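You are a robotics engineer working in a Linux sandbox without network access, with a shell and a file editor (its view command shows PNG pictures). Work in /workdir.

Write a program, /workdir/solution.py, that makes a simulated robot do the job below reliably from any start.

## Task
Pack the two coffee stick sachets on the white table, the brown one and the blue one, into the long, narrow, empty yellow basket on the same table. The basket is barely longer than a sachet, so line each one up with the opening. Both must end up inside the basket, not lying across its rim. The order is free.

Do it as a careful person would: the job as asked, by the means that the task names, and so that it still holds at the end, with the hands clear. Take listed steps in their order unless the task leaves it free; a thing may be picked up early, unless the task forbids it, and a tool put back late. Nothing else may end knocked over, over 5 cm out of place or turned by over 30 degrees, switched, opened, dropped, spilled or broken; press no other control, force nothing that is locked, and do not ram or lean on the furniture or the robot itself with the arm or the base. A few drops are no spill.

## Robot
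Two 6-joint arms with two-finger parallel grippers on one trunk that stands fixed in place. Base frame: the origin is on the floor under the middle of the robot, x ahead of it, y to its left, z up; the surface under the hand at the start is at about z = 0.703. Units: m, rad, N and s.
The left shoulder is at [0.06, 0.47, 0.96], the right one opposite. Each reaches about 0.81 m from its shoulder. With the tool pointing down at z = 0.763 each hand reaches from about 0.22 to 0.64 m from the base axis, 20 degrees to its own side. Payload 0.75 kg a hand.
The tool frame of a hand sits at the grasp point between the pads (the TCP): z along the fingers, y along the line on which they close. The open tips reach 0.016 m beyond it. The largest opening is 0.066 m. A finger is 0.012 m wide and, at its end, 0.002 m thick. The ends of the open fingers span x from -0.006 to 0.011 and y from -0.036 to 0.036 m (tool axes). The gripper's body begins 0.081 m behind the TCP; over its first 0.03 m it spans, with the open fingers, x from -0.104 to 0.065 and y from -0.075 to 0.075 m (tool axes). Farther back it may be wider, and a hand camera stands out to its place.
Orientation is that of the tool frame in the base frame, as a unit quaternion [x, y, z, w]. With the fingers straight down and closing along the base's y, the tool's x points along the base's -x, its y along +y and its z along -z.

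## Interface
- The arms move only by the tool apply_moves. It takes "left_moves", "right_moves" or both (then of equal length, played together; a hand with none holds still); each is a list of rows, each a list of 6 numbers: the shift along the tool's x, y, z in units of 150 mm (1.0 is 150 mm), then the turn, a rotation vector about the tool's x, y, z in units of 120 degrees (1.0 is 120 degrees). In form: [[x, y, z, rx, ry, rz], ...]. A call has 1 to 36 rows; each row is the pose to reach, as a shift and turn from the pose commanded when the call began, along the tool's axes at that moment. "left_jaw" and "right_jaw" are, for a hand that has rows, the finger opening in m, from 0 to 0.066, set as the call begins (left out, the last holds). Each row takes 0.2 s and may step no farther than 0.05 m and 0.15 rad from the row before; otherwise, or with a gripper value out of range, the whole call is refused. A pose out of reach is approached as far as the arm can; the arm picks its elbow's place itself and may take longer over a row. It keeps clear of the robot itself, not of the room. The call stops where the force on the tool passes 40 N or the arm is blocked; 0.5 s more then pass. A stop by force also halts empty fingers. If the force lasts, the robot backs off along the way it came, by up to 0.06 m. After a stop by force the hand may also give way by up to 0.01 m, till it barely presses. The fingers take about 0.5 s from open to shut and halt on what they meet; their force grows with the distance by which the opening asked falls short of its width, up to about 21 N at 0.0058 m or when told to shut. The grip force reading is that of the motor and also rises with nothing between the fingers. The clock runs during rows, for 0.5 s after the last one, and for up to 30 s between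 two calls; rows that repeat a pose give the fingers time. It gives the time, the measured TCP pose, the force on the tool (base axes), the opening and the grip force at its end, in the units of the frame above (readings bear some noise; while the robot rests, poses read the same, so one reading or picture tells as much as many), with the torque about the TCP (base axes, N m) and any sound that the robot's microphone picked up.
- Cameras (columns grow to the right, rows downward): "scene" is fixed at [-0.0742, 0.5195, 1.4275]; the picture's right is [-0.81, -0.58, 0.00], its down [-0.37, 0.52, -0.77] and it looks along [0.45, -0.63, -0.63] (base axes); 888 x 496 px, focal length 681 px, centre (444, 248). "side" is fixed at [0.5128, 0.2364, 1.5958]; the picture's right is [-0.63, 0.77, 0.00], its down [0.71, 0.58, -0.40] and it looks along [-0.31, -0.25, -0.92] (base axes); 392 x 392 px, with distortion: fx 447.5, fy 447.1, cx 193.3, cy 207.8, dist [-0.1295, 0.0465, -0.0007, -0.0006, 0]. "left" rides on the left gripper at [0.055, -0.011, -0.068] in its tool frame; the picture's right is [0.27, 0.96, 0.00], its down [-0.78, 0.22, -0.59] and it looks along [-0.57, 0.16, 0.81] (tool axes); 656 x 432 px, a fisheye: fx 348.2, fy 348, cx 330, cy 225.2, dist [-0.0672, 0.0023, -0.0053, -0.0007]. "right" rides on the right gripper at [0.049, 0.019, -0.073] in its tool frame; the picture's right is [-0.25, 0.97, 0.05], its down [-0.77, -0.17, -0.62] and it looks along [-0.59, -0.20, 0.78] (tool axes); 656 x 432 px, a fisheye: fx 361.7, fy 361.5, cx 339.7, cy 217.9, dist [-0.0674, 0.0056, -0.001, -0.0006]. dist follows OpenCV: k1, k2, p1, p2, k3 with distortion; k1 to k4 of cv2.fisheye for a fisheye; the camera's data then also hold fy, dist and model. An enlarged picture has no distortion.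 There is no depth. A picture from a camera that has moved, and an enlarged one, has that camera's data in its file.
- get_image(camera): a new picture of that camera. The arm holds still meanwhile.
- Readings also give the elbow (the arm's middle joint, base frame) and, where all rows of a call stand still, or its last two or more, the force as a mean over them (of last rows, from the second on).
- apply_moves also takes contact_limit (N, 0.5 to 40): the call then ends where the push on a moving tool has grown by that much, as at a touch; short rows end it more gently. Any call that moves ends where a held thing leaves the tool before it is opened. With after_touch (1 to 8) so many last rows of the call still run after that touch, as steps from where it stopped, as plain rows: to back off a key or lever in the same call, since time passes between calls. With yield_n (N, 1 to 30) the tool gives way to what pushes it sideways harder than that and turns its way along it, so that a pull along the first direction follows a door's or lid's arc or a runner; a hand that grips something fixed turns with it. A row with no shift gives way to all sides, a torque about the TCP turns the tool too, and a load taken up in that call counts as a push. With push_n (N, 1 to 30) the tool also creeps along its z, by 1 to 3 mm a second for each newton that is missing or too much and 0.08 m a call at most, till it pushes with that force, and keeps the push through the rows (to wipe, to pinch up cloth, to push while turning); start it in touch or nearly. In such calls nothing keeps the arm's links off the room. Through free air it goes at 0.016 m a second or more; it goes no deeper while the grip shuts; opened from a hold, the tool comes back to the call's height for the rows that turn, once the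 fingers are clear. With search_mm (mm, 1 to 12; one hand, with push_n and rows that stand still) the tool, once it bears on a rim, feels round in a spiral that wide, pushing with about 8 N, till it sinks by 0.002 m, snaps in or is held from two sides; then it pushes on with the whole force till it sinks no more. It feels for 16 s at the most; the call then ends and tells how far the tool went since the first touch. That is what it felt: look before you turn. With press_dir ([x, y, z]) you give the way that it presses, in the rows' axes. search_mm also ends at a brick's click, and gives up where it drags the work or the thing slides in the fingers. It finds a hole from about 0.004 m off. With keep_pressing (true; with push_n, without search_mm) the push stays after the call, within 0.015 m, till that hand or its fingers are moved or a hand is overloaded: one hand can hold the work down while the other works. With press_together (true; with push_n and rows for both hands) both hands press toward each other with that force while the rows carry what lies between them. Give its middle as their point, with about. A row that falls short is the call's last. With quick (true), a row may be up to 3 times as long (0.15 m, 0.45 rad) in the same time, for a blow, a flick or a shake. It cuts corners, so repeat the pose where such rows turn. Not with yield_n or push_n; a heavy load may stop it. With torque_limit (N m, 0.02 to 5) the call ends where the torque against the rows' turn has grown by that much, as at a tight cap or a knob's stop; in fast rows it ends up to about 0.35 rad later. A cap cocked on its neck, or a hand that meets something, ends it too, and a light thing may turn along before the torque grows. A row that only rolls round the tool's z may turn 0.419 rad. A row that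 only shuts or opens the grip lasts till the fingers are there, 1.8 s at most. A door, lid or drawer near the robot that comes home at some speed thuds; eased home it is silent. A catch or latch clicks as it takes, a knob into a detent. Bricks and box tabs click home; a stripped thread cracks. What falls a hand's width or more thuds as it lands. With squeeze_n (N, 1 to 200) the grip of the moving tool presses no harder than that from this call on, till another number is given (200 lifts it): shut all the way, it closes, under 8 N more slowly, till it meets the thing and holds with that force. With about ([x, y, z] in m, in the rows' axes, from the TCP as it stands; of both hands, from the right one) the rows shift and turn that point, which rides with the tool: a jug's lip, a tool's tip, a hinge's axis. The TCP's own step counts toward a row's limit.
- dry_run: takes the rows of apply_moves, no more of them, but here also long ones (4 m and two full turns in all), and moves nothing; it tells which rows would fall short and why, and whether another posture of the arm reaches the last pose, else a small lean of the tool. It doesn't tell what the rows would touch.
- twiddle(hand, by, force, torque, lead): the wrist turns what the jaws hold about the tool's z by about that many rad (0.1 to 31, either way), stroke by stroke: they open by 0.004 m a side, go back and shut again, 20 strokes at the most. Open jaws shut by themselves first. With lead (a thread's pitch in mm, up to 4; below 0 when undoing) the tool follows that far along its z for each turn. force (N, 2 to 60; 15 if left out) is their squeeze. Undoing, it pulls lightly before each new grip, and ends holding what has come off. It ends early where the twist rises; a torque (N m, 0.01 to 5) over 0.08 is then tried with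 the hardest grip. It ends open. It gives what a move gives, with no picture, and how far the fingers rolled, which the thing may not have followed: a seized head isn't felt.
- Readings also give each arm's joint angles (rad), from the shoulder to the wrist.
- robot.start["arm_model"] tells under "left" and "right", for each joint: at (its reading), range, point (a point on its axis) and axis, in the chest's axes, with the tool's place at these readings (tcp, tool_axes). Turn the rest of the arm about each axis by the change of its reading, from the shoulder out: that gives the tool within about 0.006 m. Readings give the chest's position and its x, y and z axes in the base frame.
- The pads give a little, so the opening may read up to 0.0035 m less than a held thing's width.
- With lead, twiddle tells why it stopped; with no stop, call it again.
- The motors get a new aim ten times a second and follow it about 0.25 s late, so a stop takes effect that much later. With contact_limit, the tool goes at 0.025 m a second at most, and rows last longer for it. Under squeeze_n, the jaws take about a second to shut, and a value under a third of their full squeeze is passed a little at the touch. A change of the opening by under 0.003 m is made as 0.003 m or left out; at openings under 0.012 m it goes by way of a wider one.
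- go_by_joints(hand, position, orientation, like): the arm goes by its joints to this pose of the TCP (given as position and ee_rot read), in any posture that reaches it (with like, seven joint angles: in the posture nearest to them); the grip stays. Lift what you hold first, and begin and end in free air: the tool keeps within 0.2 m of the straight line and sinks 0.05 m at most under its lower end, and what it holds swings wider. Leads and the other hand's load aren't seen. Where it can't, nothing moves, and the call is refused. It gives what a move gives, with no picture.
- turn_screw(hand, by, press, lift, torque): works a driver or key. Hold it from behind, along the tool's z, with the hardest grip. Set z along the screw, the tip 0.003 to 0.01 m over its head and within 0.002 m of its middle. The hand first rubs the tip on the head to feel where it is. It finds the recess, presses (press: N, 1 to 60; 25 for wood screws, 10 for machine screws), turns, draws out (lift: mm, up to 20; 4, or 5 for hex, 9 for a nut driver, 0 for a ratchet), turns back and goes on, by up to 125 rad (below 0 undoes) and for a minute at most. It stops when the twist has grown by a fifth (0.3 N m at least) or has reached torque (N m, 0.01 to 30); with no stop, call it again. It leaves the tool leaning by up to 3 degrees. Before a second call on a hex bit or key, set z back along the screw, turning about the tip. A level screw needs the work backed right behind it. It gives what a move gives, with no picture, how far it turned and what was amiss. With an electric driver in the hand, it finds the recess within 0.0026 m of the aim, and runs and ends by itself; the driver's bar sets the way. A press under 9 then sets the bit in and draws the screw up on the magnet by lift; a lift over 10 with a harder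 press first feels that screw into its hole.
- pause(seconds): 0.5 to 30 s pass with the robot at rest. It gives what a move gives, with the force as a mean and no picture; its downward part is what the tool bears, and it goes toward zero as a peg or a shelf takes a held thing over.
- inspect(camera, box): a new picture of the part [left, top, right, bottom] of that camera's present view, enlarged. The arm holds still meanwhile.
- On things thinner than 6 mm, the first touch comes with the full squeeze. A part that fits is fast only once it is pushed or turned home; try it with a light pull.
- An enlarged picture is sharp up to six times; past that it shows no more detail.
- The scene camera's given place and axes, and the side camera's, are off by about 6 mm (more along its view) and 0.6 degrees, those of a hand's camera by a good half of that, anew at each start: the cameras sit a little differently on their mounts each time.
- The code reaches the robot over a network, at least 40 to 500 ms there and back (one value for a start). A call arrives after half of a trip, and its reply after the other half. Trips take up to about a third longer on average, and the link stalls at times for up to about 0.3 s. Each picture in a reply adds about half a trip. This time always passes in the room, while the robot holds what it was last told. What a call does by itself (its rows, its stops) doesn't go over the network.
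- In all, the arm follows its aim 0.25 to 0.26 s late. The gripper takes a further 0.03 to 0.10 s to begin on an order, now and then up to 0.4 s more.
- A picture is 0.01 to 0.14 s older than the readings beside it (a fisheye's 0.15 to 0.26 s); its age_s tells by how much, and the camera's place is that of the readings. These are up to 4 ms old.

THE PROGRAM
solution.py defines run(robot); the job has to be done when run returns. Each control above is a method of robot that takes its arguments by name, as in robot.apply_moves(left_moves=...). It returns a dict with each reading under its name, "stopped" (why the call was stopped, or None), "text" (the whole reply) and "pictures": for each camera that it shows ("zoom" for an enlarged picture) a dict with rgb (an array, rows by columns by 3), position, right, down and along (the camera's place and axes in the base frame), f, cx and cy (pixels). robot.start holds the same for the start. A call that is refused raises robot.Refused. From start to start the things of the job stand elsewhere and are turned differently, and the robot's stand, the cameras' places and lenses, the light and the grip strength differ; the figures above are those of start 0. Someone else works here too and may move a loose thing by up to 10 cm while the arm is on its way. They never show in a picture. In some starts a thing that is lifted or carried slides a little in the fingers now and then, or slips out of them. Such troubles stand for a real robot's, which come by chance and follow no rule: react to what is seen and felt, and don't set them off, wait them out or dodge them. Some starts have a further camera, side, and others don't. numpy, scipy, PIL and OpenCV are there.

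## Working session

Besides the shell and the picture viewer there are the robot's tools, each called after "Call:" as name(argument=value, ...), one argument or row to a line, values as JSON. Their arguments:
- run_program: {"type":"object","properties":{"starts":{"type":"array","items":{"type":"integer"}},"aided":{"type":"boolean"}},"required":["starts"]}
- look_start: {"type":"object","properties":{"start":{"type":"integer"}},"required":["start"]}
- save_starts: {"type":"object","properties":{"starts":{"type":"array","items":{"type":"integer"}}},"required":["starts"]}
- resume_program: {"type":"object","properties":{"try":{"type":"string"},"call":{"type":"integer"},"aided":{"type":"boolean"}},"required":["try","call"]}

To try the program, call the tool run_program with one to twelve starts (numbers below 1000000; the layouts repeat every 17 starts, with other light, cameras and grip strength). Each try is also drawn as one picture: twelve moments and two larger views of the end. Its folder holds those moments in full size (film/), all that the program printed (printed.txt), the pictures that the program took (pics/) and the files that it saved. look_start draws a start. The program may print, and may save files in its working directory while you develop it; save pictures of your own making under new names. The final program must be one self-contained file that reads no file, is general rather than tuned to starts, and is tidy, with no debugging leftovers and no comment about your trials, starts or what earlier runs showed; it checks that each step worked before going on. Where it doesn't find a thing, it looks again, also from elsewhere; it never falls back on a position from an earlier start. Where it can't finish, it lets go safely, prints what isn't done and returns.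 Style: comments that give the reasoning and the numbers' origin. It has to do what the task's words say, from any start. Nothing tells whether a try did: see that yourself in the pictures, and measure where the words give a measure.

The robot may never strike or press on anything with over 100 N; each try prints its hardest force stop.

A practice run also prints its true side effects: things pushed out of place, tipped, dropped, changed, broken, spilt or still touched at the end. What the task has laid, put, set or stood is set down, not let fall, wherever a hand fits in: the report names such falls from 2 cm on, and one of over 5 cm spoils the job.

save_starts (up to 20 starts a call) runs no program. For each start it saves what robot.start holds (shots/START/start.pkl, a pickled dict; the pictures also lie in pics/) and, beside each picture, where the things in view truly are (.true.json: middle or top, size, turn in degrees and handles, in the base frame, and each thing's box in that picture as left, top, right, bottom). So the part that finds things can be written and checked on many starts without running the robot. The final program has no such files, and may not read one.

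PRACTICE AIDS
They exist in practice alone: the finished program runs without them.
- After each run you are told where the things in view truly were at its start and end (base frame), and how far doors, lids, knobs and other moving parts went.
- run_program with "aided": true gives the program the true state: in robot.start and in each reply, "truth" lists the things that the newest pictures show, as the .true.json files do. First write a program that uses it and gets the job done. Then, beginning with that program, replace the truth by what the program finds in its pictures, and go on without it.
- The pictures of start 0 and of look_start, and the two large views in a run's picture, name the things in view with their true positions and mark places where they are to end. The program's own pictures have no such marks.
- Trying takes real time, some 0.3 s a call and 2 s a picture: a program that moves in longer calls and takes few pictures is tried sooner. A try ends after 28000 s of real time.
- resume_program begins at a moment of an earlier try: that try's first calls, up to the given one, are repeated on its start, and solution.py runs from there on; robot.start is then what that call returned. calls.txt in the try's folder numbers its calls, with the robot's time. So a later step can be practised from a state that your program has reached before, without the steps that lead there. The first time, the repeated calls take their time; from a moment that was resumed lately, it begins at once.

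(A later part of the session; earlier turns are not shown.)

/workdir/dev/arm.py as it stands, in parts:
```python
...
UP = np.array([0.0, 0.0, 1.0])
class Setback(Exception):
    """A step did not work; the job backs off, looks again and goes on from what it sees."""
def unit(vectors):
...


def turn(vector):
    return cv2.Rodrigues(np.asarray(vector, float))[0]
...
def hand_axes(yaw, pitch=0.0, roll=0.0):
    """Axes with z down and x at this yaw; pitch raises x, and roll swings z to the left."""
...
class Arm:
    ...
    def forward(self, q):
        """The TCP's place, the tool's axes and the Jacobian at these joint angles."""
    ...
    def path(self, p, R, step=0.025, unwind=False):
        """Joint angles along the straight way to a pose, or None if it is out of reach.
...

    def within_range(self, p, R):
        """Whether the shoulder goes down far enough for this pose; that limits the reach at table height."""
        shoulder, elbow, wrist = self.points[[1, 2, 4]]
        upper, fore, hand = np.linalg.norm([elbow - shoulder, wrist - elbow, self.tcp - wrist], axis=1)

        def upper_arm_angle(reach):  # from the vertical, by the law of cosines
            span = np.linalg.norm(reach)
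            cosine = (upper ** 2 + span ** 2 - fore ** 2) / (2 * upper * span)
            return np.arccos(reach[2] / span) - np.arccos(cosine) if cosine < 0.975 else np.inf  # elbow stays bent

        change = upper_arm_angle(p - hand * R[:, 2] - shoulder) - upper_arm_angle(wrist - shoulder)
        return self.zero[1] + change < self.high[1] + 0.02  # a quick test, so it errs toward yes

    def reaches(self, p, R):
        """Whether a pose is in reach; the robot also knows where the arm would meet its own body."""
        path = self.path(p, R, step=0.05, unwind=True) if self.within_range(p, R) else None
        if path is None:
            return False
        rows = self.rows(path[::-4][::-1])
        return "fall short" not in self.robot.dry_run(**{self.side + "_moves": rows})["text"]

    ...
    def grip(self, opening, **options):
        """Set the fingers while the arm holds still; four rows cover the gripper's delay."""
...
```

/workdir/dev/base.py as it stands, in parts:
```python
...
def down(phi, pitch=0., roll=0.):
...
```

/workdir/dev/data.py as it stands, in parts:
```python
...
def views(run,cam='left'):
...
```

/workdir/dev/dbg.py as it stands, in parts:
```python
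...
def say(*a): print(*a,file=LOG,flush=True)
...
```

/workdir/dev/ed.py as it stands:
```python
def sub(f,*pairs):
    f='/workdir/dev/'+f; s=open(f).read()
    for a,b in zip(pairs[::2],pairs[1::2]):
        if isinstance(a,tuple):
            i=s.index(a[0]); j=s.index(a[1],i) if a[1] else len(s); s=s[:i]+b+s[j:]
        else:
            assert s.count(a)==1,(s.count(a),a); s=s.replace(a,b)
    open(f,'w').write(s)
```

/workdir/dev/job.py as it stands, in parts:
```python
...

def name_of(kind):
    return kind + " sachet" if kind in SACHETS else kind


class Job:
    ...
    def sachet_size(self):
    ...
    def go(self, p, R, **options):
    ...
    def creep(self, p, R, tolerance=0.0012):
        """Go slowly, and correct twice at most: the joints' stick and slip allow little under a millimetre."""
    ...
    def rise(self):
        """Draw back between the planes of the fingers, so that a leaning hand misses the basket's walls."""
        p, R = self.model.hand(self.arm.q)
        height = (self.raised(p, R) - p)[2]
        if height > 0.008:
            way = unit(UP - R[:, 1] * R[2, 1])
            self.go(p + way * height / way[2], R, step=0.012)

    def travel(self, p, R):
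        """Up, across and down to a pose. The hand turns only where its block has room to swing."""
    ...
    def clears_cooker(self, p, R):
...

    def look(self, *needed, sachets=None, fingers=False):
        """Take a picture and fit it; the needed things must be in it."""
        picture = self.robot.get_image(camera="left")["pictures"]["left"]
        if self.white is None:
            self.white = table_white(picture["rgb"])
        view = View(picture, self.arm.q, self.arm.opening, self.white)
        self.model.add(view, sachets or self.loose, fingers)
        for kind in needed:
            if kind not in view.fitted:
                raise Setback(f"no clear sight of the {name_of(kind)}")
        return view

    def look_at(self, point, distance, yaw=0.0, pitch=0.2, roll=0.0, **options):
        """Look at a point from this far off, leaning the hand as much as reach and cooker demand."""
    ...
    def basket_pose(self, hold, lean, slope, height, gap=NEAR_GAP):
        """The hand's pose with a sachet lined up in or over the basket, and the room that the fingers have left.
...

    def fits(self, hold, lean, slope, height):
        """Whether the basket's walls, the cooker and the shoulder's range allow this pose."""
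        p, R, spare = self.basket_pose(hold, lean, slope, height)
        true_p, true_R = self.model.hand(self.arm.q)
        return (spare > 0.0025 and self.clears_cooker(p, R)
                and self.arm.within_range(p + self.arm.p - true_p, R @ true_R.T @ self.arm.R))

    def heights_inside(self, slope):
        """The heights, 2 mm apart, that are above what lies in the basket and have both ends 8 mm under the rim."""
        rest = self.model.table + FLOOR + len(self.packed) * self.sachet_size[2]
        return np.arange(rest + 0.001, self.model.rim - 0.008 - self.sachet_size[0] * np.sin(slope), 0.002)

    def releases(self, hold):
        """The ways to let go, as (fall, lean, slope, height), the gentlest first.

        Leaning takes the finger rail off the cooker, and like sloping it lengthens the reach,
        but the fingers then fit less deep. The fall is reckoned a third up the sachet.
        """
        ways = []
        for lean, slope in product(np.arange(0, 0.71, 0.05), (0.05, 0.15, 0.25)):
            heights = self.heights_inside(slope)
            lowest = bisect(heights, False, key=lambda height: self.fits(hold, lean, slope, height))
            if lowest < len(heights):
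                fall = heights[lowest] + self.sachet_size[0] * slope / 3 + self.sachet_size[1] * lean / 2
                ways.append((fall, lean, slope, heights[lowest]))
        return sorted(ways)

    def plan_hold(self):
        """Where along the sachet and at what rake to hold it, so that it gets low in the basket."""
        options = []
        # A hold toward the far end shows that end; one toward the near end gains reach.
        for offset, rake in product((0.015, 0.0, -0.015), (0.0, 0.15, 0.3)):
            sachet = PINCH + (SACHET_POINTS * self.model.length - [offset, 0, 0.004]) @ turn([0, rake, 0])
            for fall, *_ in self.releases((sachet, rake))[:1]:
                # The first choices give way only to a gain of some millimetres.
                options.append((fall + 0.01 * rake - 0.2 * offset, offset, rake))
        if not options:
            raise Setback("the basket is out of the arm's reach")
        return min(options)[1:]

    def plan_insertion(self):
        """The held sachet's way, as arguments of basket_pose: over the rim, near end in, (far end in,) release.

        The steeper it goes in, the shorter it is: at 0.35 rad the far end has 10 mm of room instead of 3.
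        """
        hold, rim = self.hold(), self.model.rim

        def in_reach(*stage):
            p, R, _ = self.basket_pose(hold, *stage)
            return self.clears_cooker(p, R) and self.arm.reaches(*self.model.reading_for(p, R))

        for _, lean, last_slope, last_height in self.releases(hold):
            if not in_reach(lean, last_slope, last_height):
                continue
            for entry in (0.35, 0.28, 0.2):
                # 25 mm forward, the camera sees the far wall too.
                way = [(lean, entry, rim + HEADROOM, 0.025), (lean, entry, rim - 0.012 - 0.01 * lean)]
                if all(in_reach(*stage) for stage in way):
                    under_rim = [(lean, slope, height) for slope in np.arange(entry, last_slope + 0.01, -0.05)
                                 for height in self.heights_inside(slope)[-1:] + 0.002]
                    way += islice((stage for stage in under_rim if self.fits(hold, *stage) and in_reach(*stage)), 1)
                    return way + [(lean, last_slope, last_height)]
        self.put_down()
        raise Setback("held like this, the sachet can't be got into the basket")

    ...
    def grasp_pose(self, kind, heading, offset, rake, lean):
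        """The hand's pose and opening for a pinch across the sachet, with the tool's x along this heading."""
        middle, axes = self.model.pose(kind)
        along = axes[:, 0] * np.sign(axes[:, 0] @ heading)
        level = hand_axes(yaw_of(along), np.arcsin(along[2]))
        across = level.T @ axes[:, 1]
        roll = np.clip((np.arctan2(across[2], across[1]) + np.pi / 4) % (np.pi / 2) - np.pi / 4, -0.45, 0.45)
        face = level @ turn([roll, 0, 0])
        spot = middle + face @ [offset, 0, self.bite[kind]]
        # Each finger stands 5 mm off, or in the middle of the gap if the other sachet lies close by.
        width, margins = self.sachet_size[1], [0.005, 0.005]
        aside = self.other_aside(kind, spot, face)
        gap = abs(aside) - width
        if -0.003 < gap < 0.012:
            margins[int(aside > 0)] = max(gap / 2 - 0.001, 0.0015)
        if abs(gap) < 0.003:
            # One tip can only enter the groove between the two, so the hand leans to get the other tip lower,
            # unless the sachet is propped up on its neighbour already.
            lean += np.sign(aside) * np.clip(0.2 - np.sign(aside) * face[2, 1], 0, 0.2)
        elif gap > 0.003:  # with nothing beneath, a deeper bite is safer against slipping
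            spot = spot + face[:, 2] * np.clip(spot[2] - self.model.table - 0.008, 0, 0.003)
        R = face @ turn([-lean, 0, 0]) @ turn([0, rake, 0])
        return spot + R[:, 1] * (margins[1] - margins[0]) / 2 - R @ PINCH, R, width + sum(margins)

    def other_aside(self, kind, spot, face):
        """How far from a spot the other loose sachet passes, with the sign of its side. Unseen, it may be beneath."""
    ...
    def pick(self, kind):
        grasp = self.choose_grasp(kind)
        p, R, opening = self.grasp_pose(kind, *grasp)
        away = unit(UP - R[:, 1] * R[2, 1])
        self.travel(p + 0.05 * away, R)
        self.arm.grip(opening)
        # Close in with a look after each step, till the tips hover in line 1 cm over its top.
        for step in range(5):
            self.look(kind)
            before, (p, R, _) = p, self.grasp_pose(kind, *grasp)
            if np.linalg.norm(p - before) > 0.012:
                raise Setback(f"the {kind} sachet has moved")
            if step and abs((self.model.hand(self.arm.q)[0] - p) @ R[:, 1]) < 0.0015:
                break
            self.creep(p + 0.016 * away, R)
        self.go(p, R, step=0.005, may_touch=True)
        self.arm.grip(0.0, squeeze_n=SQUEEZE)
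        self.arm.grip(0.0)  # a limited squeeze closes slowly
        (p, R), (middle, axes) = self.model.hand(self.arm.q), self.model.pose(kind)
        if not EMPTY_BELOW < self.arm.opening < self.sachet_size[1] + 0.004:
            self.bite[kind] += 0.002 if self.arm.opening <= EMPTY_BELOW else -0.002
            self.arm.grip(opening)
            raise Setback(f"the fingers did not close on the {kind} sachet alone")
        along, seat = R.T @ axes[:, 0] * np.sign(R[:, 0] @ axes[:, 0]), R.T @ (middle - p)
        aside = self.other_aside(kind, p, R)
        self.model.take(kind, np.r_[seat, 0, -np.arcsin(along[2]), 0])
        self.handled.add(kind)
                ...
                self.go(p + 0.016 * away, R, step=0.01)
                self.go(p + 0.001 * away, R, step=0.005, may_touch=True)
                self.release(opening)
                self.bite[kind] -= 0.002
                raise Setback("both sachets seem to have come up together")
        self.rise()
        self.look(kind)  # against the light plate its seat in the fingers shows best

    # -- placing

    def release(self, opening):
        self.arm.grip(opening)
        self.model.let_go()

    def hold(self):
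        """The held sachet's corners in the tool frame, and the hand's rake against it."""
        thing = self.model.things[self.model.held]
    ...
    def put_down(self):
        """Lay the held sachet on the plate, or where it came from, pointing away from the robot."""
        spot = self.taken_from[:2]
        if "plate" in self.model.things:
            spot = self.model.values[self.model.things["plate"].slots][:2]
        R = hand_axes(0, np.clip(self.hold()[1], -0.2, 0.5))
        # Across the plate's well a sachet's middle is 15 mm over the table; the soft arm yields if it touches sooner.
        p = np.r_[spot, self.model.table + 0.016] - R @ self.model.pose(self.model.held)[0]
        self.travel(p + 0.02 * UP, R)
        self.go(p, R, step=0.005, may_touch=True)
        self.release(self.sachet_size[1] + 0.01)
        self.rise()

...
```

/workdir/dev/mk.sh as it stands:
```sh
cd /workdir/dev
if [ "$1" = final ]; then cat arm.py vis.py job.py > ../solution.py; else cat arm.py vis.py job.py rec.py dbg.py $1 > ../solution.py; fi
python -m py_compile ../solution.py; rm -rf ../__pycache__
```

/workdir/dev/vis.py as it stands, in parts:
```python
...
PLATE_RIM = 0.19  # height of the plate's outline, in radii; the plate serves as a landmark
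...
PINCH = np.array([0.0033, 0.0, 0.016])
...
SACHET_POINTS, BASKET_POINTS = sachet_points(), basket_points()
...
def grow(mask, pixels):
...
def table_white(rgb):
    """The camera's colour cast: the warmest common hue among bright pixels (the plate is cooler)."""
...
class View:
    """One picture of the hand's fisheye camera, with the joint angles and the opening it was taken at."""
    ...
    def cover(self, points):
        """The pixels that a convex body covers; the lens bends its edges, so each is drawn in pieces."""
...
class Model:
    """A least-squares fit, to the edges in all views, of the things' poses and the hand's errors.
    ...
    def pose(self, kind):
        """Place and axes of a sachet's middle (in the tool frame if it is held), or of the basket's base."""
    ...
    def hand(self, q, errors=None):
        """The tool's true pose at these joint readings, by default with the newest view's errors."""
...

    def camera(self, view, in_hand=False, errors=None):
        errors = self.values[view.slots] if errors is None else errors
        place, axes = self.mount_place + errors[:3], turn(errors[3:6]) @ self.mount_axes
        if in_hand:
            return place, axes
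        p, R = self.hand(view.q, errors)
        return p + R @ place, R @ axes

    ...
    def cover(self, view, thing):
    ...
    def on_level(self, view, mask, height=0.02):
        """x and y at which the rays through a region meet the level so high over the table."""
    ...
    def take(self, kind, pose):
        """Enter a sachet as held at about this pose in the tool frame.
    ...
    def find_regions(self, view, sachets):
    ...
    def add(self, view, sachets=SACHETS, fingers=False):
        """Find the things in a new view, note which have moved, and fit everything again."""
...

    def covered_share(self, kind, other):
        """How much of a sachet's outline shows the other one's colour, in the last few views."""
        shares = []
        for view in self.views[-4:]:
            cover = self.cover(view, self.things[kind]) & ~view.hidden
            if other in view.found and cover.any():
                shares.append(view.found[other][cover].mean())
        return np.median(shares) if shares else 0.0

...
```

Call:
resume_program(
  try="012_start15",
  call=133,
  aided=true,
)

```text
start 15: the program crashed; ended at 185 s after 1 calls; force stops 0; side effects: stick is still touched; picture: runs/013_start15/film.png
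truly, at the start (base frame, m): coffee stick middle [0.438, 0.096, 0.717], turned -101.0 degrees; yellow basket middle [0.505, -0.058, 0.73], turned -166.0 degrees; coffee stick middle [0.442, 0.117, 0.712], turned -101.0 degrees; green noodle cooker cook key middle [0.457, -0.177, 0.962], slid to -0.0 (shut 0.0, open 0.003); green noodle cooker water key middle [0.457, -0.232, 0.962], slid to -0.0 (shut 0.0, open 0.003); green noodle cooker stop key middle [0.457, -0.287, 0.962], slid to -0.0 (shut 0.0, open 0.003); green noodle cooker middle [0.477, -0.232, 0.831], turned -90.0 degrees; blue plate middle [0.441, 0.115, 0.713], turned 169.0 degrees; green noodle cooker tank middle [0.623, -0.232, 0.85], turned -90.0 degrees; bowl lid carton middle [0.711, 0.081, 1.075], turned 180.0 degrees; napkin box middle [0.72, 0.081, 0.839], turned 180.0 degrees; bag with spare napkins middle [0.67, 0.074, 1.277]; kettle switch middle [0.484, -0.516, 0.976], turned to 0.0 degrees (shut 0.0, open 14.0); electric kettle middle [0.559, -0.496, 1.029], turned -165.0 degrees
truly, at the end (base frame, m): coffee stick middle [0.511, -0.067, 0.71], turned -71.0 degrees; yellow basket middle [0.507, -0.053, 0.73], turned -164.0 degrees; coffee stick middle [0.448, 0.125, 0.711], turned -99.0 degrees; blue plate middle [0.448, 0.125, 0.713], turned 169.0 degrees; green noodle cooker water key middle [0.457, -0.232, 0.962], slid to -0.0 (shut 0.0, open 0.003); green noodle cooker stop key middle [0.457, -0.287, 0.962], slid to -0.0 (shut 0.0, open 0.003); napkin box middle [0.72, 0.081, 0.839], turned 180.0 degrees; green noodle cooker cook key middle [0.457, -0.177, 0.962], slid to -0.0 (shut 0.0, open 0.003); bulk barley tea box middle [0.439, 0.377, 0.562], turned -99.0 degrees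; green noodle cooker middle [0.477, -0.232, 0.831], turned -90.0 degrees; green noodle cooker cord middle [0.76, -0.105, 0.715]; kettle switch middle [0.484, -0.516, 0.976], turned to 0.0 degrees (shut 0.0, open 14.0); green noodle cooker tank middle [0.623, -0.232, 0.85], turned -90.0 degrees; bowl lid carton middle [0.711, 0.081, 1.075], turned 180.0 degrees; electric kettle middle [0.559, -0.496, 1.029], turned -165.0 degrees; kettle lid middle [0.581, -0.491, 1.108], turned to -0.0 degrees (shut 0.0, open 82.0)
truly, parts that move: green noodle cooker cook key slides from 0 (shut) to 3 (open) mm: -0 at the start, -0 to -0 on the way, -0 at the end; green noodle cooker water key slides from 0 (shut) to 3 (open) mm: -0 at the start, -0 to -0 on the way, -0 at the end; green noodle cooker stop key slides from 0 (shut) to 3 (open) mm: -0 at the start, -0 to -0 on the way, -0 at the end; kettle switch turns from 0 (shut) to 14 (open) degrees: 0 at the start, 0 to 0 on the way, 0 at the end; kettle lid turns from 0 (shut) to 82 (open) degrees: -0 at the start, -0 to -0 on the way, -0 at the end
Traceback (most recent call last):
  File "solution.py", line 10, in run
    T=show('held'); print([t for t in T if t['name'] in('blue plate','coffee stick')])
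  File "solution.py", line 5, in show
    print(tag,'w',r['left_gripper_width'],'z',r['left_position'][2],[(t['name'][:6],t['centre'],t['tilt']) for t in T if t['name'] in('blue plate','coffee stick') and t['centre'][1]>0.03])
                  ~^^^^^^^^^^^^^^^^^^^^^^
KeyError: 'left_gripper_width'
```

```bash
cd /workdir && sed -i "s/'w',r\['left_gripper_width'\],'z',r\['left_position'\]\[2\],//" solution.py
```

```text
(no output)
```

Call:
resume_program(
  try="012_start15",
  call=133,
  aided=true,
)

```text
start 15: the program ran to its end; ended at 198 s after 13 calls; force stops 0; side effects: blue plate was pushed out of place; stick is still touched; stick does not stay where it was left; blue plate does not stay where it was left; picture: runs/014_start15/film.png
truly, at the start (base frame, m): coffee stick middle [0.438, 0.096, 0.717], turned -101.0 degrees; yellow basket middle [0.505, -0.058, 0.73], turned -166.0 degrees; coffee stick middle [0.442, 0.117, 0.712], turned -101.0 degrees; green noodle cooker cook key middle [0.457, -0.177, 0.962], slid to -0.0 (shut 0.0, open 0.003); green noodle cooker water key middle [0.457, -0.232, 0.962], slid to -0.0 (shut 0.0, open 0.003); green noodle cooker stop key middle [0.457, -0.287, 0.962], slid to -0.0 (shut 0.0, open 0.003); green noodle cooker middle [0.477, -0.232, 0.831], turned -90.0 degrees; blue plate middle [0.441, 0.115, 0.713], turned 169.0 degrees; green noodle cooker tank middle [0.623, -0.232, 0.85], turned -90.0 degrees; bowl lid carton middle [0.711, 0.081, 1.075], turned 180.0 degrees; napkin box middle [0.72, 0.081, 0.839], turned 180.0 degrees; bag with spare napkins middle [0.67, 0.074, 1.277]; kettle switch middle [0.484, -0.516, 0.976], turned to 0.0 degrees (shut 0.0,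 open 14.0); electric kettle middle [0.559, -0.496, 1.029], turned -165.0 degrees
truly, at the end (base frame, m): coffee stick middle [0.511, -0.067, 0.71], turned -71.0 degrees; yellow basket middle [0.507, -0.053, 0.73], turned -164.0 degrees; coffee stick middle [0.437, 0.129, 0.741], turned -99.0 degrees; blue plate middle [0.437, 0.129, 0.74], turned 168.0 degrees; green noodle cooker water key middle [0.457, -0.232, 0.962], slid to -0.0 (shut 0.0, open 0.003); green noodle cooker stop key middle [0.457, -0.287, 0.962], slid to -0.0 (shut 0.0, open 0.003); napkin box middle [0.72, 0.081, 0.839], turned 180.0 degrees; green noodle cooker cook key middle [0.457, -0.177, 0.962], slid to -0.0 (shut 0.0, open 0.003); bulk barley tea box middle [0.439, 0.377, 0.562], turned -99.0 degrees; green noodle cooker middle [0.477, -0.232, 0.831], turned -90.0 degrees; green noodle cooker cord middle [0.76, -0.105, 0.715]; kettle switch middle [0.484, -0.516, 0.976], turned to 0.0 degrees (shut 0.0, open 14.0); green noodle cooker tank middle [0.623, -0.232, 0.85], turned -90.0 degrees; bowl lid carton middle [0.711, 0.081, 1.075], turned 180.0 degrees; electric kettle middle [0.559, -0.496, 1.029], turned -165.0 degrees; kettle lid middle [0.581, -0.491, 1.108], turned to -0.0 degrees (shut 0.0, open 82.0)
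truly, parts that move: green noodle cooker cook key slides from 0 (shut) to 3 (open) mm: -0 at the start, -0 to -0 on the way, -0 at the end; green noodle cooker water key slides from 0 (shut) to 3 (open) mm: -0 at the start, -0 to -0 on the way, -0 at the end; green noodle cooker stop key slides from 0 (shut) to 3 (open) mm: -0 at the start, -0 to -0 on the way, -0 at the end; kettle switch turns from 0 (shut) to 14 (open) degrees: 0 at the start, 0 to 0 on the way, 0 at the end; kettle lid turns from 0 (shut) to 82 (open) degrees: -0 at the start, -0 to -0 on the way, -0 at the end
held [('coffee', [0.448, 0.125, 0.711], 0), ('blue p', [0.448, 0.125, 0.713], 0)]
[{'name': 'coffee stick', 'centre': [0.511, -0.067, 0.71], 'size': [0.021, 0.112, 0.007], 'yaw': -71.0, 'tilt': 0, 'foot_top_z': [0.706, 0.714]}, {'name': 'coffee stick', 'centre': [0.448, 0.125, 0.711], 'size': [0.021, 0.112, 0.007], 'yaw': -99.0, 'tilt': 0, 'foot_top_z': [0.708, 0.715]}, {'name': 'blue plate', 'centre': [0.448, 0.125, 0.713], 'size': [0.182, 0.182, 0.021], 'yaw': 169.0, 'tilt': 0, 'foot_top_z': [0.702, 0.723]}]
up [('coffee', [0.441, 0.129, 0.712], 1), ('blue p', [0.441, 0.129, 0.713], 0)]
roll 1 [('coffee', [0.444, 0.125, 0.73], 22), ('blue p', [0.444, 0.125, 0.731], 22)]
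back [('coffee', [0.44, 0.127, 0.714], 2), ('blue p', [0.44, 0.127, 0.714], 1)]
roll -1 [('coffee', [0.444, 0.123, 0.72], 14), ('blue p', [0.444, 0.122, 0.72], 9)]
back [('coffee', [0.445, 0.125, 0.732], 8), ('blue p', [0.445, 0.125, 0.732], 14)]
up [('coffee', [0.437, 0.129, 0.741], 10), ('blue p', [0.437, 0.129, 0.74], 15)]
```

```bash
cd /workdir && cat > solution.py <<'E'
import numpy as np
def run(robot):
    def show(tag):
        r=robot.get_image(camera='left'); T=r['truth']
        print(tag,[(t['centre'],t['tilt']) for t in T if t['name'] in('blue plate','coffee stick') and t['centre'][1]>0.03])
    def mv(rows,**k): 
        r=robot.apply_moves(left_moves=[[x/.15,y/.15,z/.15,a/2.094,b/2.094,c/2.094] for x,y,z,a,b,c in rows],about=[0.003,0,0.014],**k); 
        if r['stopped']: print(r['stopped'])
    mv([[0,0,0,a,0,0] for a in(.1,.2,.3,.4,.5,.5)]); show('roll')
    c,s=np.cos(.5),np.sin(.5)
    mv([[0,-s*h,-c*h,0,0,0] for h in(.005,.01,.016,.022,.03,.035,.035)]); show('up')
    mv([[0,0,0,-a,0,0] for a in(.1,.2,.3,.4,.5,.5)]); show('back')
    mv([[0,0,-.005,0,0,0],[0,0,-.01,0,0,0],[0,0,-.02,0,0,0]]); show('up')
E
```

```text
(no output)
```

Call:
resume_program(
  try="012_start15",
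  call=133,
  aided=true,
)

```text
start 15: the program ran to its end; ended at 194 s after 8 calls; force stops 0; side effects: stick is still touched; picture: runs/015_start15/film.png
truly, at the start (base frame, m): coffee stick middle [0.438, 0.096, 0.717], turned -101.0 degrees; yellow basket middle [0.505, -0.058, 0.73], turned -166.0 degrees; coffee stick middle [0.442, 0.117, 0.712], turned -101.0 degrees; green noodle cooker cook key middle [0.457, -0.177, 0.962], slid to -0.0 (shut 0.0, open 0.003); green noodle cooker water key middle [0.457, -0.232, 0.962], slid to -0.0 (shut 0.0, open 0.003); green noodle cooker stop key middle [0.457, -0.287, 0.962], slid to -0.0 (shut 0.0, open 0.003); green noodle cooker middle [0.477, -0.232, 0.831], turned -90.0 degrees; blue plate middle [0.441, 0.115, 0.713], turned 169.0 degrees; green noodle cooker tank middle [0.623, -0.232, 0.85], turned -90.0 degrees; bowl lid carton middle [0.711, 0.081, 1.075], turned 180.0 degrees; napkin box middle [0.72, 0.081, 0.839], turned 180.0 degrees; bag with spare napkins middle [0.67, 0.074, 1.277]; kettle switch middle [0.484, -0.516, 0.976], turned to 0.0 degrees (shut 0.0, open 14.0); electric kettle middle [0.559, -0.496, 1.029], turned -165.0 degrees
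truly, at the end (base frame, m): coffee stick middle [0.511, -0.067, 0.71], turned -71.0 degrees; yellow basket middle [0.507, -0.053, 0.73], turned -164.0 degrees; coffee stick middle [0.439, 0.129, 0.749], turned -99.0 degrees; blue plate middle [0.439, 0.133, 0.713], turned 168.0 degrees; green noodle cooker water key middle [0.457, -0.232, 0.962], slid to -0.0 (shut 0.0, open 0.003); green noodle cooker stop key middle [0.457, -0.287, 0.962], slid to -0.0 (shut 0.0, open 0.003); napkin box middle [0.72, 0.081, 0.839], turned 180.0 degrees; green noodle cooker cook key middle [0.457, -0.177, 0.962], slid to -0.0 (shut 0.0, open 0.003); bulk barley tea box middle [0.439, 0.377, 0.562], turned -99.0 degrees; green noodle cooker middle [0.477, -0.232, 0.831], turned -90.0 degrees; green noodle cooker cord middle [0.76, -0.105, 0.715]; kettle switch middle [0.484, -0.516, 0.976], turned to 0.0 degrees (shut 0.0, open 14.0); green noodle cooker tank middle [0.623, -0.232, 0.85], turned -90.0 degrees; bowl lid carton middle [0.711, 0.081, 1.075], turned 180.0 degrees; electric kettle middle [0.559, -0.496, 1.029], turned -165.0 degrees; kettle lid middle [0.581, -0.491, 1.108], turned to -0.0 degrees (shut 0.0, open 82.0)
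truly, parts that move: green noodle cooker cook key slides from 0 (shut) to 3 (open) mm: -0 at the start, -0 to -0 on the way, -0 at the end; green noodle cooker water key slides from 0 (shut) to 3 (open) mm: -0 at the start, -0 to -0 on the way, -0 at the end; green noodle cooker stop key slides from 0 (shut) to 3 (open) mm: -0 at the start, -0 to -0 on the way, -0 at the end; kettle switch turns from 0 (shut) to 14 (open) degrees: 0 at the start, 0 to 0 on the way, 0 at the end; kettle lid turns from 0 (shut) to 82 (open) degrees: -0 at the start, -0 to -0 on the way, -0 at the end
roll [([0.447, 0.125, 0.715], 23), ([0.447, 0.126, 0.713], 0)]
up [([0.439, 0.133, 0.724], 25), ([0.439, 0.133, 0.713], 0)]
back [([0.439, 0.129, 0.729], 4), ([0.439, 0.133, 0.713], 0)]
up [([0.439, 0.128, 0.749], 4), ([0.439, 0.133, 0.713], 0)]
```

```bash
cd /workdir && cat > /tmp/e3.py <<'E'
import sys; sys.path.insert(0,'dev')
from ed import sub
sub('arm.py','''    def within_range(self, p, R):
        """Whether the shoulder goes down far enough for this pose; that limits the reach at table height."""''',
'''    def shoulder_slack(self, p, R):
        """How far the shoulder could still go down at this pose; that limits the reach at table height."""''',
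"        return self.zero[1] + change < self.high[1] + 0.02  # a quick test, so it errs toward yes\n","        return self.high[1] - self.zero[1] - change\n",
'''if self.within_range(p, R) else None
        if path is None:''','''if self.shoulder_slack(p, R) > -0.02 else None
        if path is None or np.linalg.norm(self.forward(path[-1])[0] - p) > 0.002:''')
sub('vis.py',
'''    def camera(self, view''','''    def shoulder_slack(self, p, R):
        """The arm's shoulder_slack for a true pose; this is far quicker than going by way of the reading."""
        errors = self.values[self.offsets]
        return self.arm.shoulder_slack(p, R @ turn(-errors[6:])) + errors[1]

    def camera(self, view''',
'''    def covered_share''','''    def glance(self, view, sachets):
        """Only find the regions in a view that is taken close to the last one."""
        view.slots = self.views[-1].slots
        self.find_regions(view, sachets)
        return view

    def plate_is_up(self, view):
        """Whether the plate looks larger than it would on the table; lifted by 25 mm it gains a quarter."""
        if "plate" not in view.found:
            return False
        radius = self.values[self.radius_slot]
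        return cv2.minEnclosingCircle(self.on_level(view, view.found["plate"], PLATE_RIM * radius))[1] > 1.12 * radius

    def covered_share''')
sub('job.py',
('    def look(self, *needed','        self.model.add(view, sachets or'),
'''    def take_picture(self):
        picture = self.robot.get_image(camera="left")["pictures"]["left"]
        if self.white is None:
            self.white = table_white(picture["rgb"])
        return View(picture, self.arm.q, self.arm.opening, self.white)

    def look(self, *needed, sachets=None, fingers=False):
        """Take a picture and fit it; the needed things must be in it."""
        view = self.take_picture()
''',
('    def fits(self','    def heights_inside'),
'''    def fits(self, hold, lean, slope, height, slack=0.0):
        """Whether the basket's walls, the cooker and the shoulder's range allow this pose."""
        p, R, spare = self.basket_pose(hold, lean, slope, height)
        return spare > 0.0025 and self.clears_cooker(p, R) and self.model.shoulder_slack(p, R) > slack

''',
"def releases(self, hold):","def releases(self, hold, slack=0.0):",
"key=lambda height: self.fits(hold, lean, slope, height))","key=lambda height: self.fits(hold, lean, slope, height, slack))",
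('        options = []\n        # A hold toward','    def plan_insertion'),
'''        # If it can be had, the shoulder keeps some range in hand for a hold that turns out a little different.
        for slack in (0.03, 0.0):
            options = []
            # A hold toward the far end shows that end; one toward the near end gains reach.
            for offset, rake in product((0.015, 0.0, -0.015), (0.0, 0.15, 0.3)):
                sachet = PINCH + (SACHET_POINTS * self.model.length - [offset, 0, 0.003]) @ turn([0, rake, 0])
                for fall, *_ in self.releases((sachet, rake), slack)[:1]:
                    # The first choices give way only to a gain of some millimetres.
                    options.append((fall + 0.01 * rake - 0.2 * offset, offset, rake))
            if options:
                return min(options)[1:]
        raise Setback("the basket is out of the arm's reach")

''',
('        # Each finger stands 5 mm off','        R = face @ turn([-lean'),
'''        width, margins = self.sachet_size[1], [0.005, 0.005]  # how far each finger stands off
        aside = self.other_aside(kind, spot, face)
        gap = abs(aside) - width
        if gap > 0.004:
            # One finger goes into the gap. With nothing beneath, a deeper bite is safer against slipping.
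            margins[int(aside > 0)] = np.clip(gap / 2 - 0.0005, 0.003, 0.005)
            spot = spot + face[:, 2] * np.clip(spot[2] - self.model.table - 0.008, 0, 0.003)
        elif gap > -0.003 and np.sign(aside) * face[2, 1] < 0.1:
            # Side by side, and not propped on the other: one tip has to glide over the neighbour to the edge
            # that stands above it. The hand stays 2 mm higher so as not to press, and leans the other tip down.
            spot, lean = spot - 0.002 * face[:, 2], lean + 0.1 * np.sign(aside)
''',
('        (p, R), (middle, axes) = self.model.hand(self.arm.q), self.model.pose(kind)','    # -- placing'),
'''        # The pads give up to 3.5 mm. In closing, they may have stood the sachet on its edge.
        flat, on_edge = (-0.004 < self.arm.opening - side < 0.003 for side in self.sachet_size[1:])
        if not (flat or on_edge):
            self.bite[kind] += 0.0015 if self.arm.opening < self.sachet_size[1] else -0.0015
            self.arm.grip(opening)
            raise Setback(f"the fingers did not close on the {kind} sachet alone")
        (p, R), (middle, axes) = self.model.hand(self.arm.q), self.model.pose(kind)
        along = R.T @ axes[:, 0] * np.sign(R[:, 0] @ axes[:, 0])
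        seat = R.T @ (middle + on_edge * UP * np.ptp(self.sachet_size[1:]) / 2 - p)
        stacked = abs(self.other_aside(kind, p, R)) < self.sachet_size[1] / 2
        self.model.take(kind, np.r_[seat, 0, -np.arcsin(along[2]), on_edge * np.pi / 2])
        self.handled.add(kind)
        self.taken_from = middle
        self.lift(set(self.loose) - {kind} if stacked else set())
        self.rise()
        self.look(kind)  # against the light plate its seat in the fingers shows best

    def lift(self, beneath):
        """Lift the held sachet a little, and see that the plate and any sachet beneath it stay behind."""
        p, R = self.model.hand(self.arm.q)
        up = p + 0.025 * way_out(R)
        # Rolled onto its edge, a sachet that is wedged in the plate's well comes free. Left is the open side.
        rolled = R @ turn([0.5 * np.sign(R[1, 1]), 0, 0])
        for attempt in range(3):
            for height in (0.0, 0.012) if attempt else ():
                self.go(p + (R - rolled) @ PINCH + height * UP, rolled, step=0.005, may_touch=True)
            self.go(up, R, step=0.006, may_touch=True)
            if beneath:  # a step aside uncovers it
                self.go(up + 0.03 * R[:, 1] * np.sign(R[1, 1]), R, step=0.01)
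            view = self.model.glance(self.take_picture(), beneath)
            clear = ~grow(self.model.cover(view, self.model.things[self.model.held]), 12)
            # 1000 px are a tenth of what a sachet shows here.
            both = any((view.found.get(other, False) & clear).sum() < 1000 for other in beneath)
            plate = self.model.plate_is_up(view)
            if not both and not plate:
                return
            self.go(up, R, step=0.01)
            self.go(p, R, step=0.005, may_touch=True)
            if not plate:
                self.bite[self.model.held] -= 0.002
                break
        self.release(self.sachet_size[1] + 0.01)
        raise Setback("the sachet did not come up alone")

''',
"        away = unit(UP - R[:, 1] * R[2, 1])\n        self.travel(p + 0.05 * away, R)","        self.travel(p + 0.05 * way_out(R), R)",
"self.creep(p + 0.016 * away, R)","self.creep(p + 0.016 * way_out(R), R)",
'''            way = unit(UP - R[:, 1] * R[2, 1])
            self.go(p + way * height / way[2], R, step=0.012)''','''            self.go(p + way_out(R) * height / way_out(R)[2], R, step=0.012)''',
'''        """Draw back between the planes of the fingers, so that a leaning hand misses the basket's walls."""\n''',"",
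'''def name_of(kind):''','''def way_out(R):
    """Upward between the planes of the fingers, so that a leaning hand misses what is beside them."""
    return unit(UP - R[:, 1] * R[2, 1])


def name_of(kind):''',
('        spot = self.taken_from[:2]','        self.travel(p + 0.02 * UP, R)'),
'''        spot = self.taken_from[:2]
        if "plate" in self.look_at(self.taken_from, 0.1).fitted:
            spot = self.model.values[self.model.things["plate"].slots][:2]
        R = hand_axes(0, np.clip(self.hold()[1], -0.2, 0.5))
        # Across the plate's well a sachet's underside is at most 12 mm over the table; the other may lie there.
        height = self.model.table + 0.012 + (len(self.loose) - 0.5) * self.sachet_size[2]
        p = np.r_[spot, height] - R @ self.model.pose(self.model.held)[0]
''')
E
python /tmp/e3.py && cat >> dev/dbg.py <<'E'
_pu=Model.plate_is_up
def pu(m,v):
    r=_pu(m,v); R=m.values[m.radius_slot]
    say('   plate ratio %.2f'%(cv2.minEnclosingCircle(m.on_level(v,v.found['plate'],PLATE_RIM*R))[1]/R if 'plate' in v.found else 0)); return r
Model.plate_is_up=pu
E
sh dev/mk.sh
```

```text
(no output)
```

Call:
run_program(
  starts=[15,6,32,23],
  aided=true,
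)

```text
start 15: the program ran to its end; ended at 186 s after 135 calls; force stops 0; side effects: blue plate was pushed out of place; picture: runs/016_start15/film.png
truly, at the start (base frame, m): coffee stick middle [0.438, 0.096, 0.717], turned -101.0 degrees; yellow basket middle [0.505, -0.058, 0.73], turned -166.0 degrees; coffee stick middle [0.442, 0.117, 0.712], turned -101.0 degrees; green noodle cooker cook key middle [0.457, -0.177, 0.962], slid to -0.0 (shut 0.0, open 0.003); green noodle cooker water key middle [0.457, -0.232, 0.962], slid to -0.0 (shut 0.0, open 0.003); green noodle cooker stop key middle [0.457, -0.287, 0.962], slid to -0.0 (shut 0.0, open 0.003); green noodle cooker middle [0.477, -0.232, 0.831], turned -90.0 degrees; blue plate middle [0.441, 0.115, 0.713], turned 169.0 degrees; green noodle cooker tank middle [0.623, -0.232, 0.85], turned -90.0 degrees; bowl lid carton middle [0.711, 0.081, 1.075], turned 180.0 degrees; napkin box middle [0.72, 0.081, 0.839], turned 180.0 degrees; bag with spare napkins middle [0.67, 0.074, 1.277]; kettle switch middle [0.484, -0.516, 0.976], turned to 0.0 degrees (shut 0.0, open 14.0); electric kettle middle [0.559, -0.496, 1.029], turned -165.0 degrees
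truly, at the end (base frame, m): coffee stick middle [0.509, -0.065, 0.71], turned -80.0 degrees; yellow basket middle [0.505, -0.051, 0.73], turned -164.0 degrees; coffee stick middle [0.511, -0.071, 0.717], turned -73.0 degrees; green noodle cooker water key middle [0.457, -0.232, 0.962], slid to -0.0 (shut 0.0, open 0.003); green noodle cooker stop key middle [0.457, -0.287, 0.962], slid to -0.0 (shut 0.0, open 0.003); green noodle cooker cook key middle [0.457, -0.177, 0.962], slid to -0.0 (shut 0.0, open 0.003); blue plate middle [0.399, 0.149, 0.713], turned 176.0 degrees; kettle switch middle [0.484, -0.516, 0.976], turned to 0.0 degrees (shut 0.0, open 14.0); green noodle cooker middle [0.477, -0.232, 0.831], turned -90.0 degrees; bowl lid carton middle [0.711, 0.081, 1.075], turned 180.0 degrees; napkin box middle [0.72, 0.081, 0.839], turned 180.0 degrees; electric kettle middle [0.559, -0.496, 1.029], turned -165.0 degrees; kettle lid middle [0.581, -0.491, 1.108], turned to -0.0 degrees (shut 0.0, open 82.0)
truly, parts that move: green noodle cooker cook key slides from 0 (shut) to 3 (open) mm: -0 at the start, -0 to -0 on the way, -0 at the end; green noodle cooker water key slides from 0 (shut) to 3 (open) mm: -0 at the start, -0 to -0 on the way, -0 at the end; green noodle cooker stop key slides from 0 (shut) to 3 (open) mm: -0 at the start, -0 to -0 on the way, -0 at the end; kettle switch turns from 0 (shut) to 14 (open) degrees: 0 at the start, 0 to 0 on the way, 0 at the end; kettle lid turns from 0 (shut) to 82 (open) degrees: -0 at the start, -0 to -0 on the way, -0 at the end
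Setback: a pose is out of the arm's reach.
Setback: no clear sight of the basket.
Both sachets lie in the basket.

start 6: the program ran to its end; ended at 264 s after 163 calls; force stops 0; side effects: none; picture: runs/016_start6/film.png
truly, at the start (base frame, m): coffee stick middle [0.472, 0.144, 0.705], turned -87.0 degrees; yellow basket middle [0.441, -0.005, 0.721], turned -2.0 degrees; coffee stick middle [0.471, 0.165, 0.702], turned -88.0 degrees; green noodle cooker cook key middle [0.509, -0.117, 0.953], slid to -0.0 (shut 0.0, open 0.003); green noodle cooker water key middle [0.512, -0.172, 0.953], slid to -0.0 (shut 0.0, open 0.003); blue plate middle [0.471, 0.157, 0.704], turned -177.0 degrees; green noodle cooker stop key middle [0.515, -0.227, 0.953], slid to -0.0 (shut 0.0, open 0.003); bowl lid carton middle [0.747, 0.154, 1.067], turned -177.0 degrees; napkin box middle [0.756, 0.154, 0.83], turned -177.0 degrees; green noodle cooker middle [0.532, -0.171, 0.822], turned -87.0 degrees; bulk barley tea box middle [0.461, 0.422, 0.553], turned -90.0 degrees
truly, at the end (base frame, m): coffee stick middle [0.44, -0.014, 0.701], turned -91.0 degrees; yellow basket middle [0.44, -0.004, 0.721], turned -2.0 degrees; coffee stick middle [0.44, -0.012, 0.708], turned -92.0 degrees; blue plate middle [0.47, 0.161, 0.704], turned -178.0 degrees; green noodle cooker stop key middle [0.515, -0.227, 0.953], slid to -0.0 (shut 0.0, open 0.003); green noodle cooker water key middle [0.512, -0.172, 0.953], slid to -0.0 (shut 0.0, open 0.003); green noodle cooker cook key middle [0.509, -0.117, 0.953], slid to -0.0 (shut 0.0, open 0.003); kettle switch middle [0.554, -0.455, 0.967], turned to 0.0 degrees (shut 0.0, open 14.0); bowl lid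 carton middle [0.747, 0.154, 1.067], turned -177.0 degrees
truly, parts that move: green noodle cooker cook key slides from 0 (shut) to 3 (open) mm: -0 at the start, -0 to -0 on the way, -0 at the end; green noodle cooker water key slides from 0 (shut) to 3 (open) mm: -0 at the start, -0 to -0 on the way, -0 at the end; green noodle cooker stop key slides from 0 (shut) to 3 (open) mm: -0 at the start, -0 to -0 on the way, -0 at the end; kettle switch turns from 0 (shut) to 14 (open) degrees: 0 at the start, 0 to 0 on the way, 0 at the end
Setback: the fingers did not close on the brown sachet alone.
Setback: the fingers did not close on the brown sachet alone.
Both sachets lie in the basket.

start 32: the program ran to its end; ended at 368 s after 259 calls; force stops 0; side effects: none; picture: runs/016_start32/film.png
truly, at the start (base frame, m): coffee stick middle [0.438, 0.096, 0.717], turned -101.0 degrees; yellow basket middle [0.505, -0.058, 0.73], turned -166.0 degrees; coffee stick middle [0.442, 0.117, 0.712], turned -101.0 degrees; green noodle cooker cook key middle [0.457, -0.177, 0.962], slid to -0.0 (shut 0.0, open 0.003); green noodle cooker water key middle [0.457, -0.232, 0.962], slid to -0.0 (shut 0.0, open 0.003); green noodle cooker stop key middle [0.457, -0.287, 0.962], slid to -0.0 (shut 0.0, open 0.003); green noodle cooker middle [0.477, -0.232, 0.831], turned -90.0 degrees; blue plate middle [0.441, 0.115, 0.713], turned 169.0 degrees; green noodle cooker tank middle [0.623, -0.232, 0.85], turned -90.0 degrees; bowl lid carton middle [0.711, 0.081, 1.075], turned 180.0 degrees; bag with spare napkins middle [0.67, 0.074, 1.277]; napkin box middle [0.72, 0.081, 0.839], turned 180.0 degrees; blackout curtain middle [0.43, 0.62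, 1.229], its own corners [[0.87, 0.616, 0.052], [0.024, 0.62, 0.047], [-0.014, 0.62, 2.412], [0.833, 0.62, 2.419]], 1% lying open
truly, at the end (base frame, m): coffee stick middle [0.526, -0.083, 0.71], turned -97.0 degrees; yellow basket middle [0.525, -0.078, 0.73], turned -177.0 degrees; coffee stick middle [0.478, 0.047, 0.713], turned -89.0 degrees; green noodle cooker water key middle [0.457, -0.232, 0.962], slid to -0.0 (shut 0.0, open 0.003); green noodle cooker stop key middle [0.457, -0.287, 0.962], slid to -0.0 (shut 0.0, open 0.003); green noodle cooker cook key middle [0.457, -0.177, 0.962], slid to -0.0 (shut 0.0, open 0.003); blue plate middle [0.478, 0.047, 0.713], turned -179.0 degrees; kettle switch middle [0.484, -0.516, 0.976], turned to 0.0 degrees (shut 0.0, open 14.0); green noodle cooker middle [0.477, -0.232, 0.831], turned -90.0 degrees; bowl lid carton middle [0.711, 0.081, 1.075], turned 180.0 degrees; napkin box middle [0.72, 0.081, 0.839], turned 180.0 degrees; electric kettle middle [0.559, -0.496, 1.029], turned -165.0 degrees; kettle lid middle [0.581, -0.491, 1.108], turned to -0.0 degrees (shut 0.0, open 82.0)
truly, parts that move: green noodle cooker cook key slides from 0 (shut) to 3 (open) mm: -0 at the start, -0 to -0 on the way, -0 at the end; green noodle cooker water key slides from 0 (shut) to 3 (open) mm: -0 at the start, -0 to -0 on the way, -0 at the end; green noodle cooker stop key slides from 0 (shut) to 3 (open) mm: -0 at the start, -0 to -0 on the way, -0 at the end; kettle switch turns from 0 (shut) to 14 (open) degrees: 0 at the start, 0 to 0 on the way, 0 at the end; kettle lid turns from 0 (shut) to 82 (open) degrees: -0 at the start, -0 to -0 on the way, -0 at the end
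Setback: a pose is out of the arm's reach.
Setback: no clear sight of the basket.
Setback: no clear sight of the basket.
Setback: held like this, the sachet can't be got into the basket.
Setback: the basket is out of the arm's reach.
Setback: the basket is out of the arm's reach.
Setback: the basket is out of the arm's reach.
Setback: the basket is out of the arm's reach.
Setback: the basket is out of the arm's reach.
Setback: the basket is out of the arm's reach.
Setback: the basket is out of the arm's reach.
Setback: the basket is out of the arm's reach.
Setback: the basket is out of the arm's reach.
Setback: the basket is out of the arm's reach.
Setback: the basket is out of the arm's reach.
Not in the basket: the blue sachet.

start 23: the program ran to its end; ended at 198 s after 135 calls; force stops 0; side effects: none; picture: runs/016_start23/film.png
truly, at the start (base frame, m): coffee stick middle [0.472, 0.144, 0.705], turned -87.0 degrees; yellow basket middle [0.441, -0.005, 0.721], turned -2.0 degrees; coffee stick middle [0.471, 0.165, 0.702], turned -88.0 degrees; green noodle cooker cook key middle [0.509, -0.117, 0.953], slid to -0.0 (shut 0.0, open 0.003); green noodle cooker water key middle [0.512, -0.172, 0.953], slid to -0.0 (shut 0.0, open 0.003); green noodle cooker stop key middle [0.515, -0.227, 0.953], slid to -0.0 (shut 0.0, open 0.003); green noodle cooker middle [0.532, -0.171, 0.822], turned -87.0 degrees; blue plate middle [0.471, 0.157, 0.704], turned -177.0 degrees; green noodle cooker tank middle [0.677, -0.163, 0.841], turned -87.0 degrees; bowl lid carton middle [0.747, 0.154, 1.067], turned -177.0 degrees; bag with spare napkins middle [0.707, 0.145, 1.27]
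truly, at the end (base frame, m): coffee stick middle [0.439, -0.019, 0.701], turned -89.0 degrees; yellow basket middle [0.44, -0.006, 0.721], turned -1.0 degrees; coffee stick middle [0.441, -0.02, 0.708], turned -92.0 degrees; blue plate middle [0.469, 0.159, 0.704], turned -178.0 degrees; green noodle cooker stop key middle [0.515, -0.227, 0.953], slid to -0.0 (shut 0.0, open 0.003); green noodle cooker water key middle [0.512, -0.172, 0.953], slid to -0.0 (shut 0.0, open 0.003); green noodle cooker cook key middle [0.509, -0.117, 0.953], slid to -0.0 (shut 0.0, open 0.003); kettle switch middle [0.554, -0.455, 0.967], turned to 0.0 degrees (shut 0.0, open 14.0); bowl lid carton middle [0.747, 0.154, 1.067], turned -177.0 degrees
truly, parts that move: green noodle cooker cook key slides from 0 (shut) to 3 (open) mm: -0 at the start, -0 to -0 on the way, -0 at the end; green noodle cooker water key slides from 0 (shut) to 3 (open) mm: -0 at the start, -0 to -0 on the way, -0 at the end; green noodle cooker stop key slides from 0 (shut) to 3 (open) mm: -0 at the start, -0 to -0 on the way, -0 at the end; kettle switch turns from 0 (shut) to 14 (open) degrees: 0 at the start, 0 to 0 on the way, 0 at the end
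Setback: the brown sachet slipped out of the fingers.
Both sachets lie in the basket.
```

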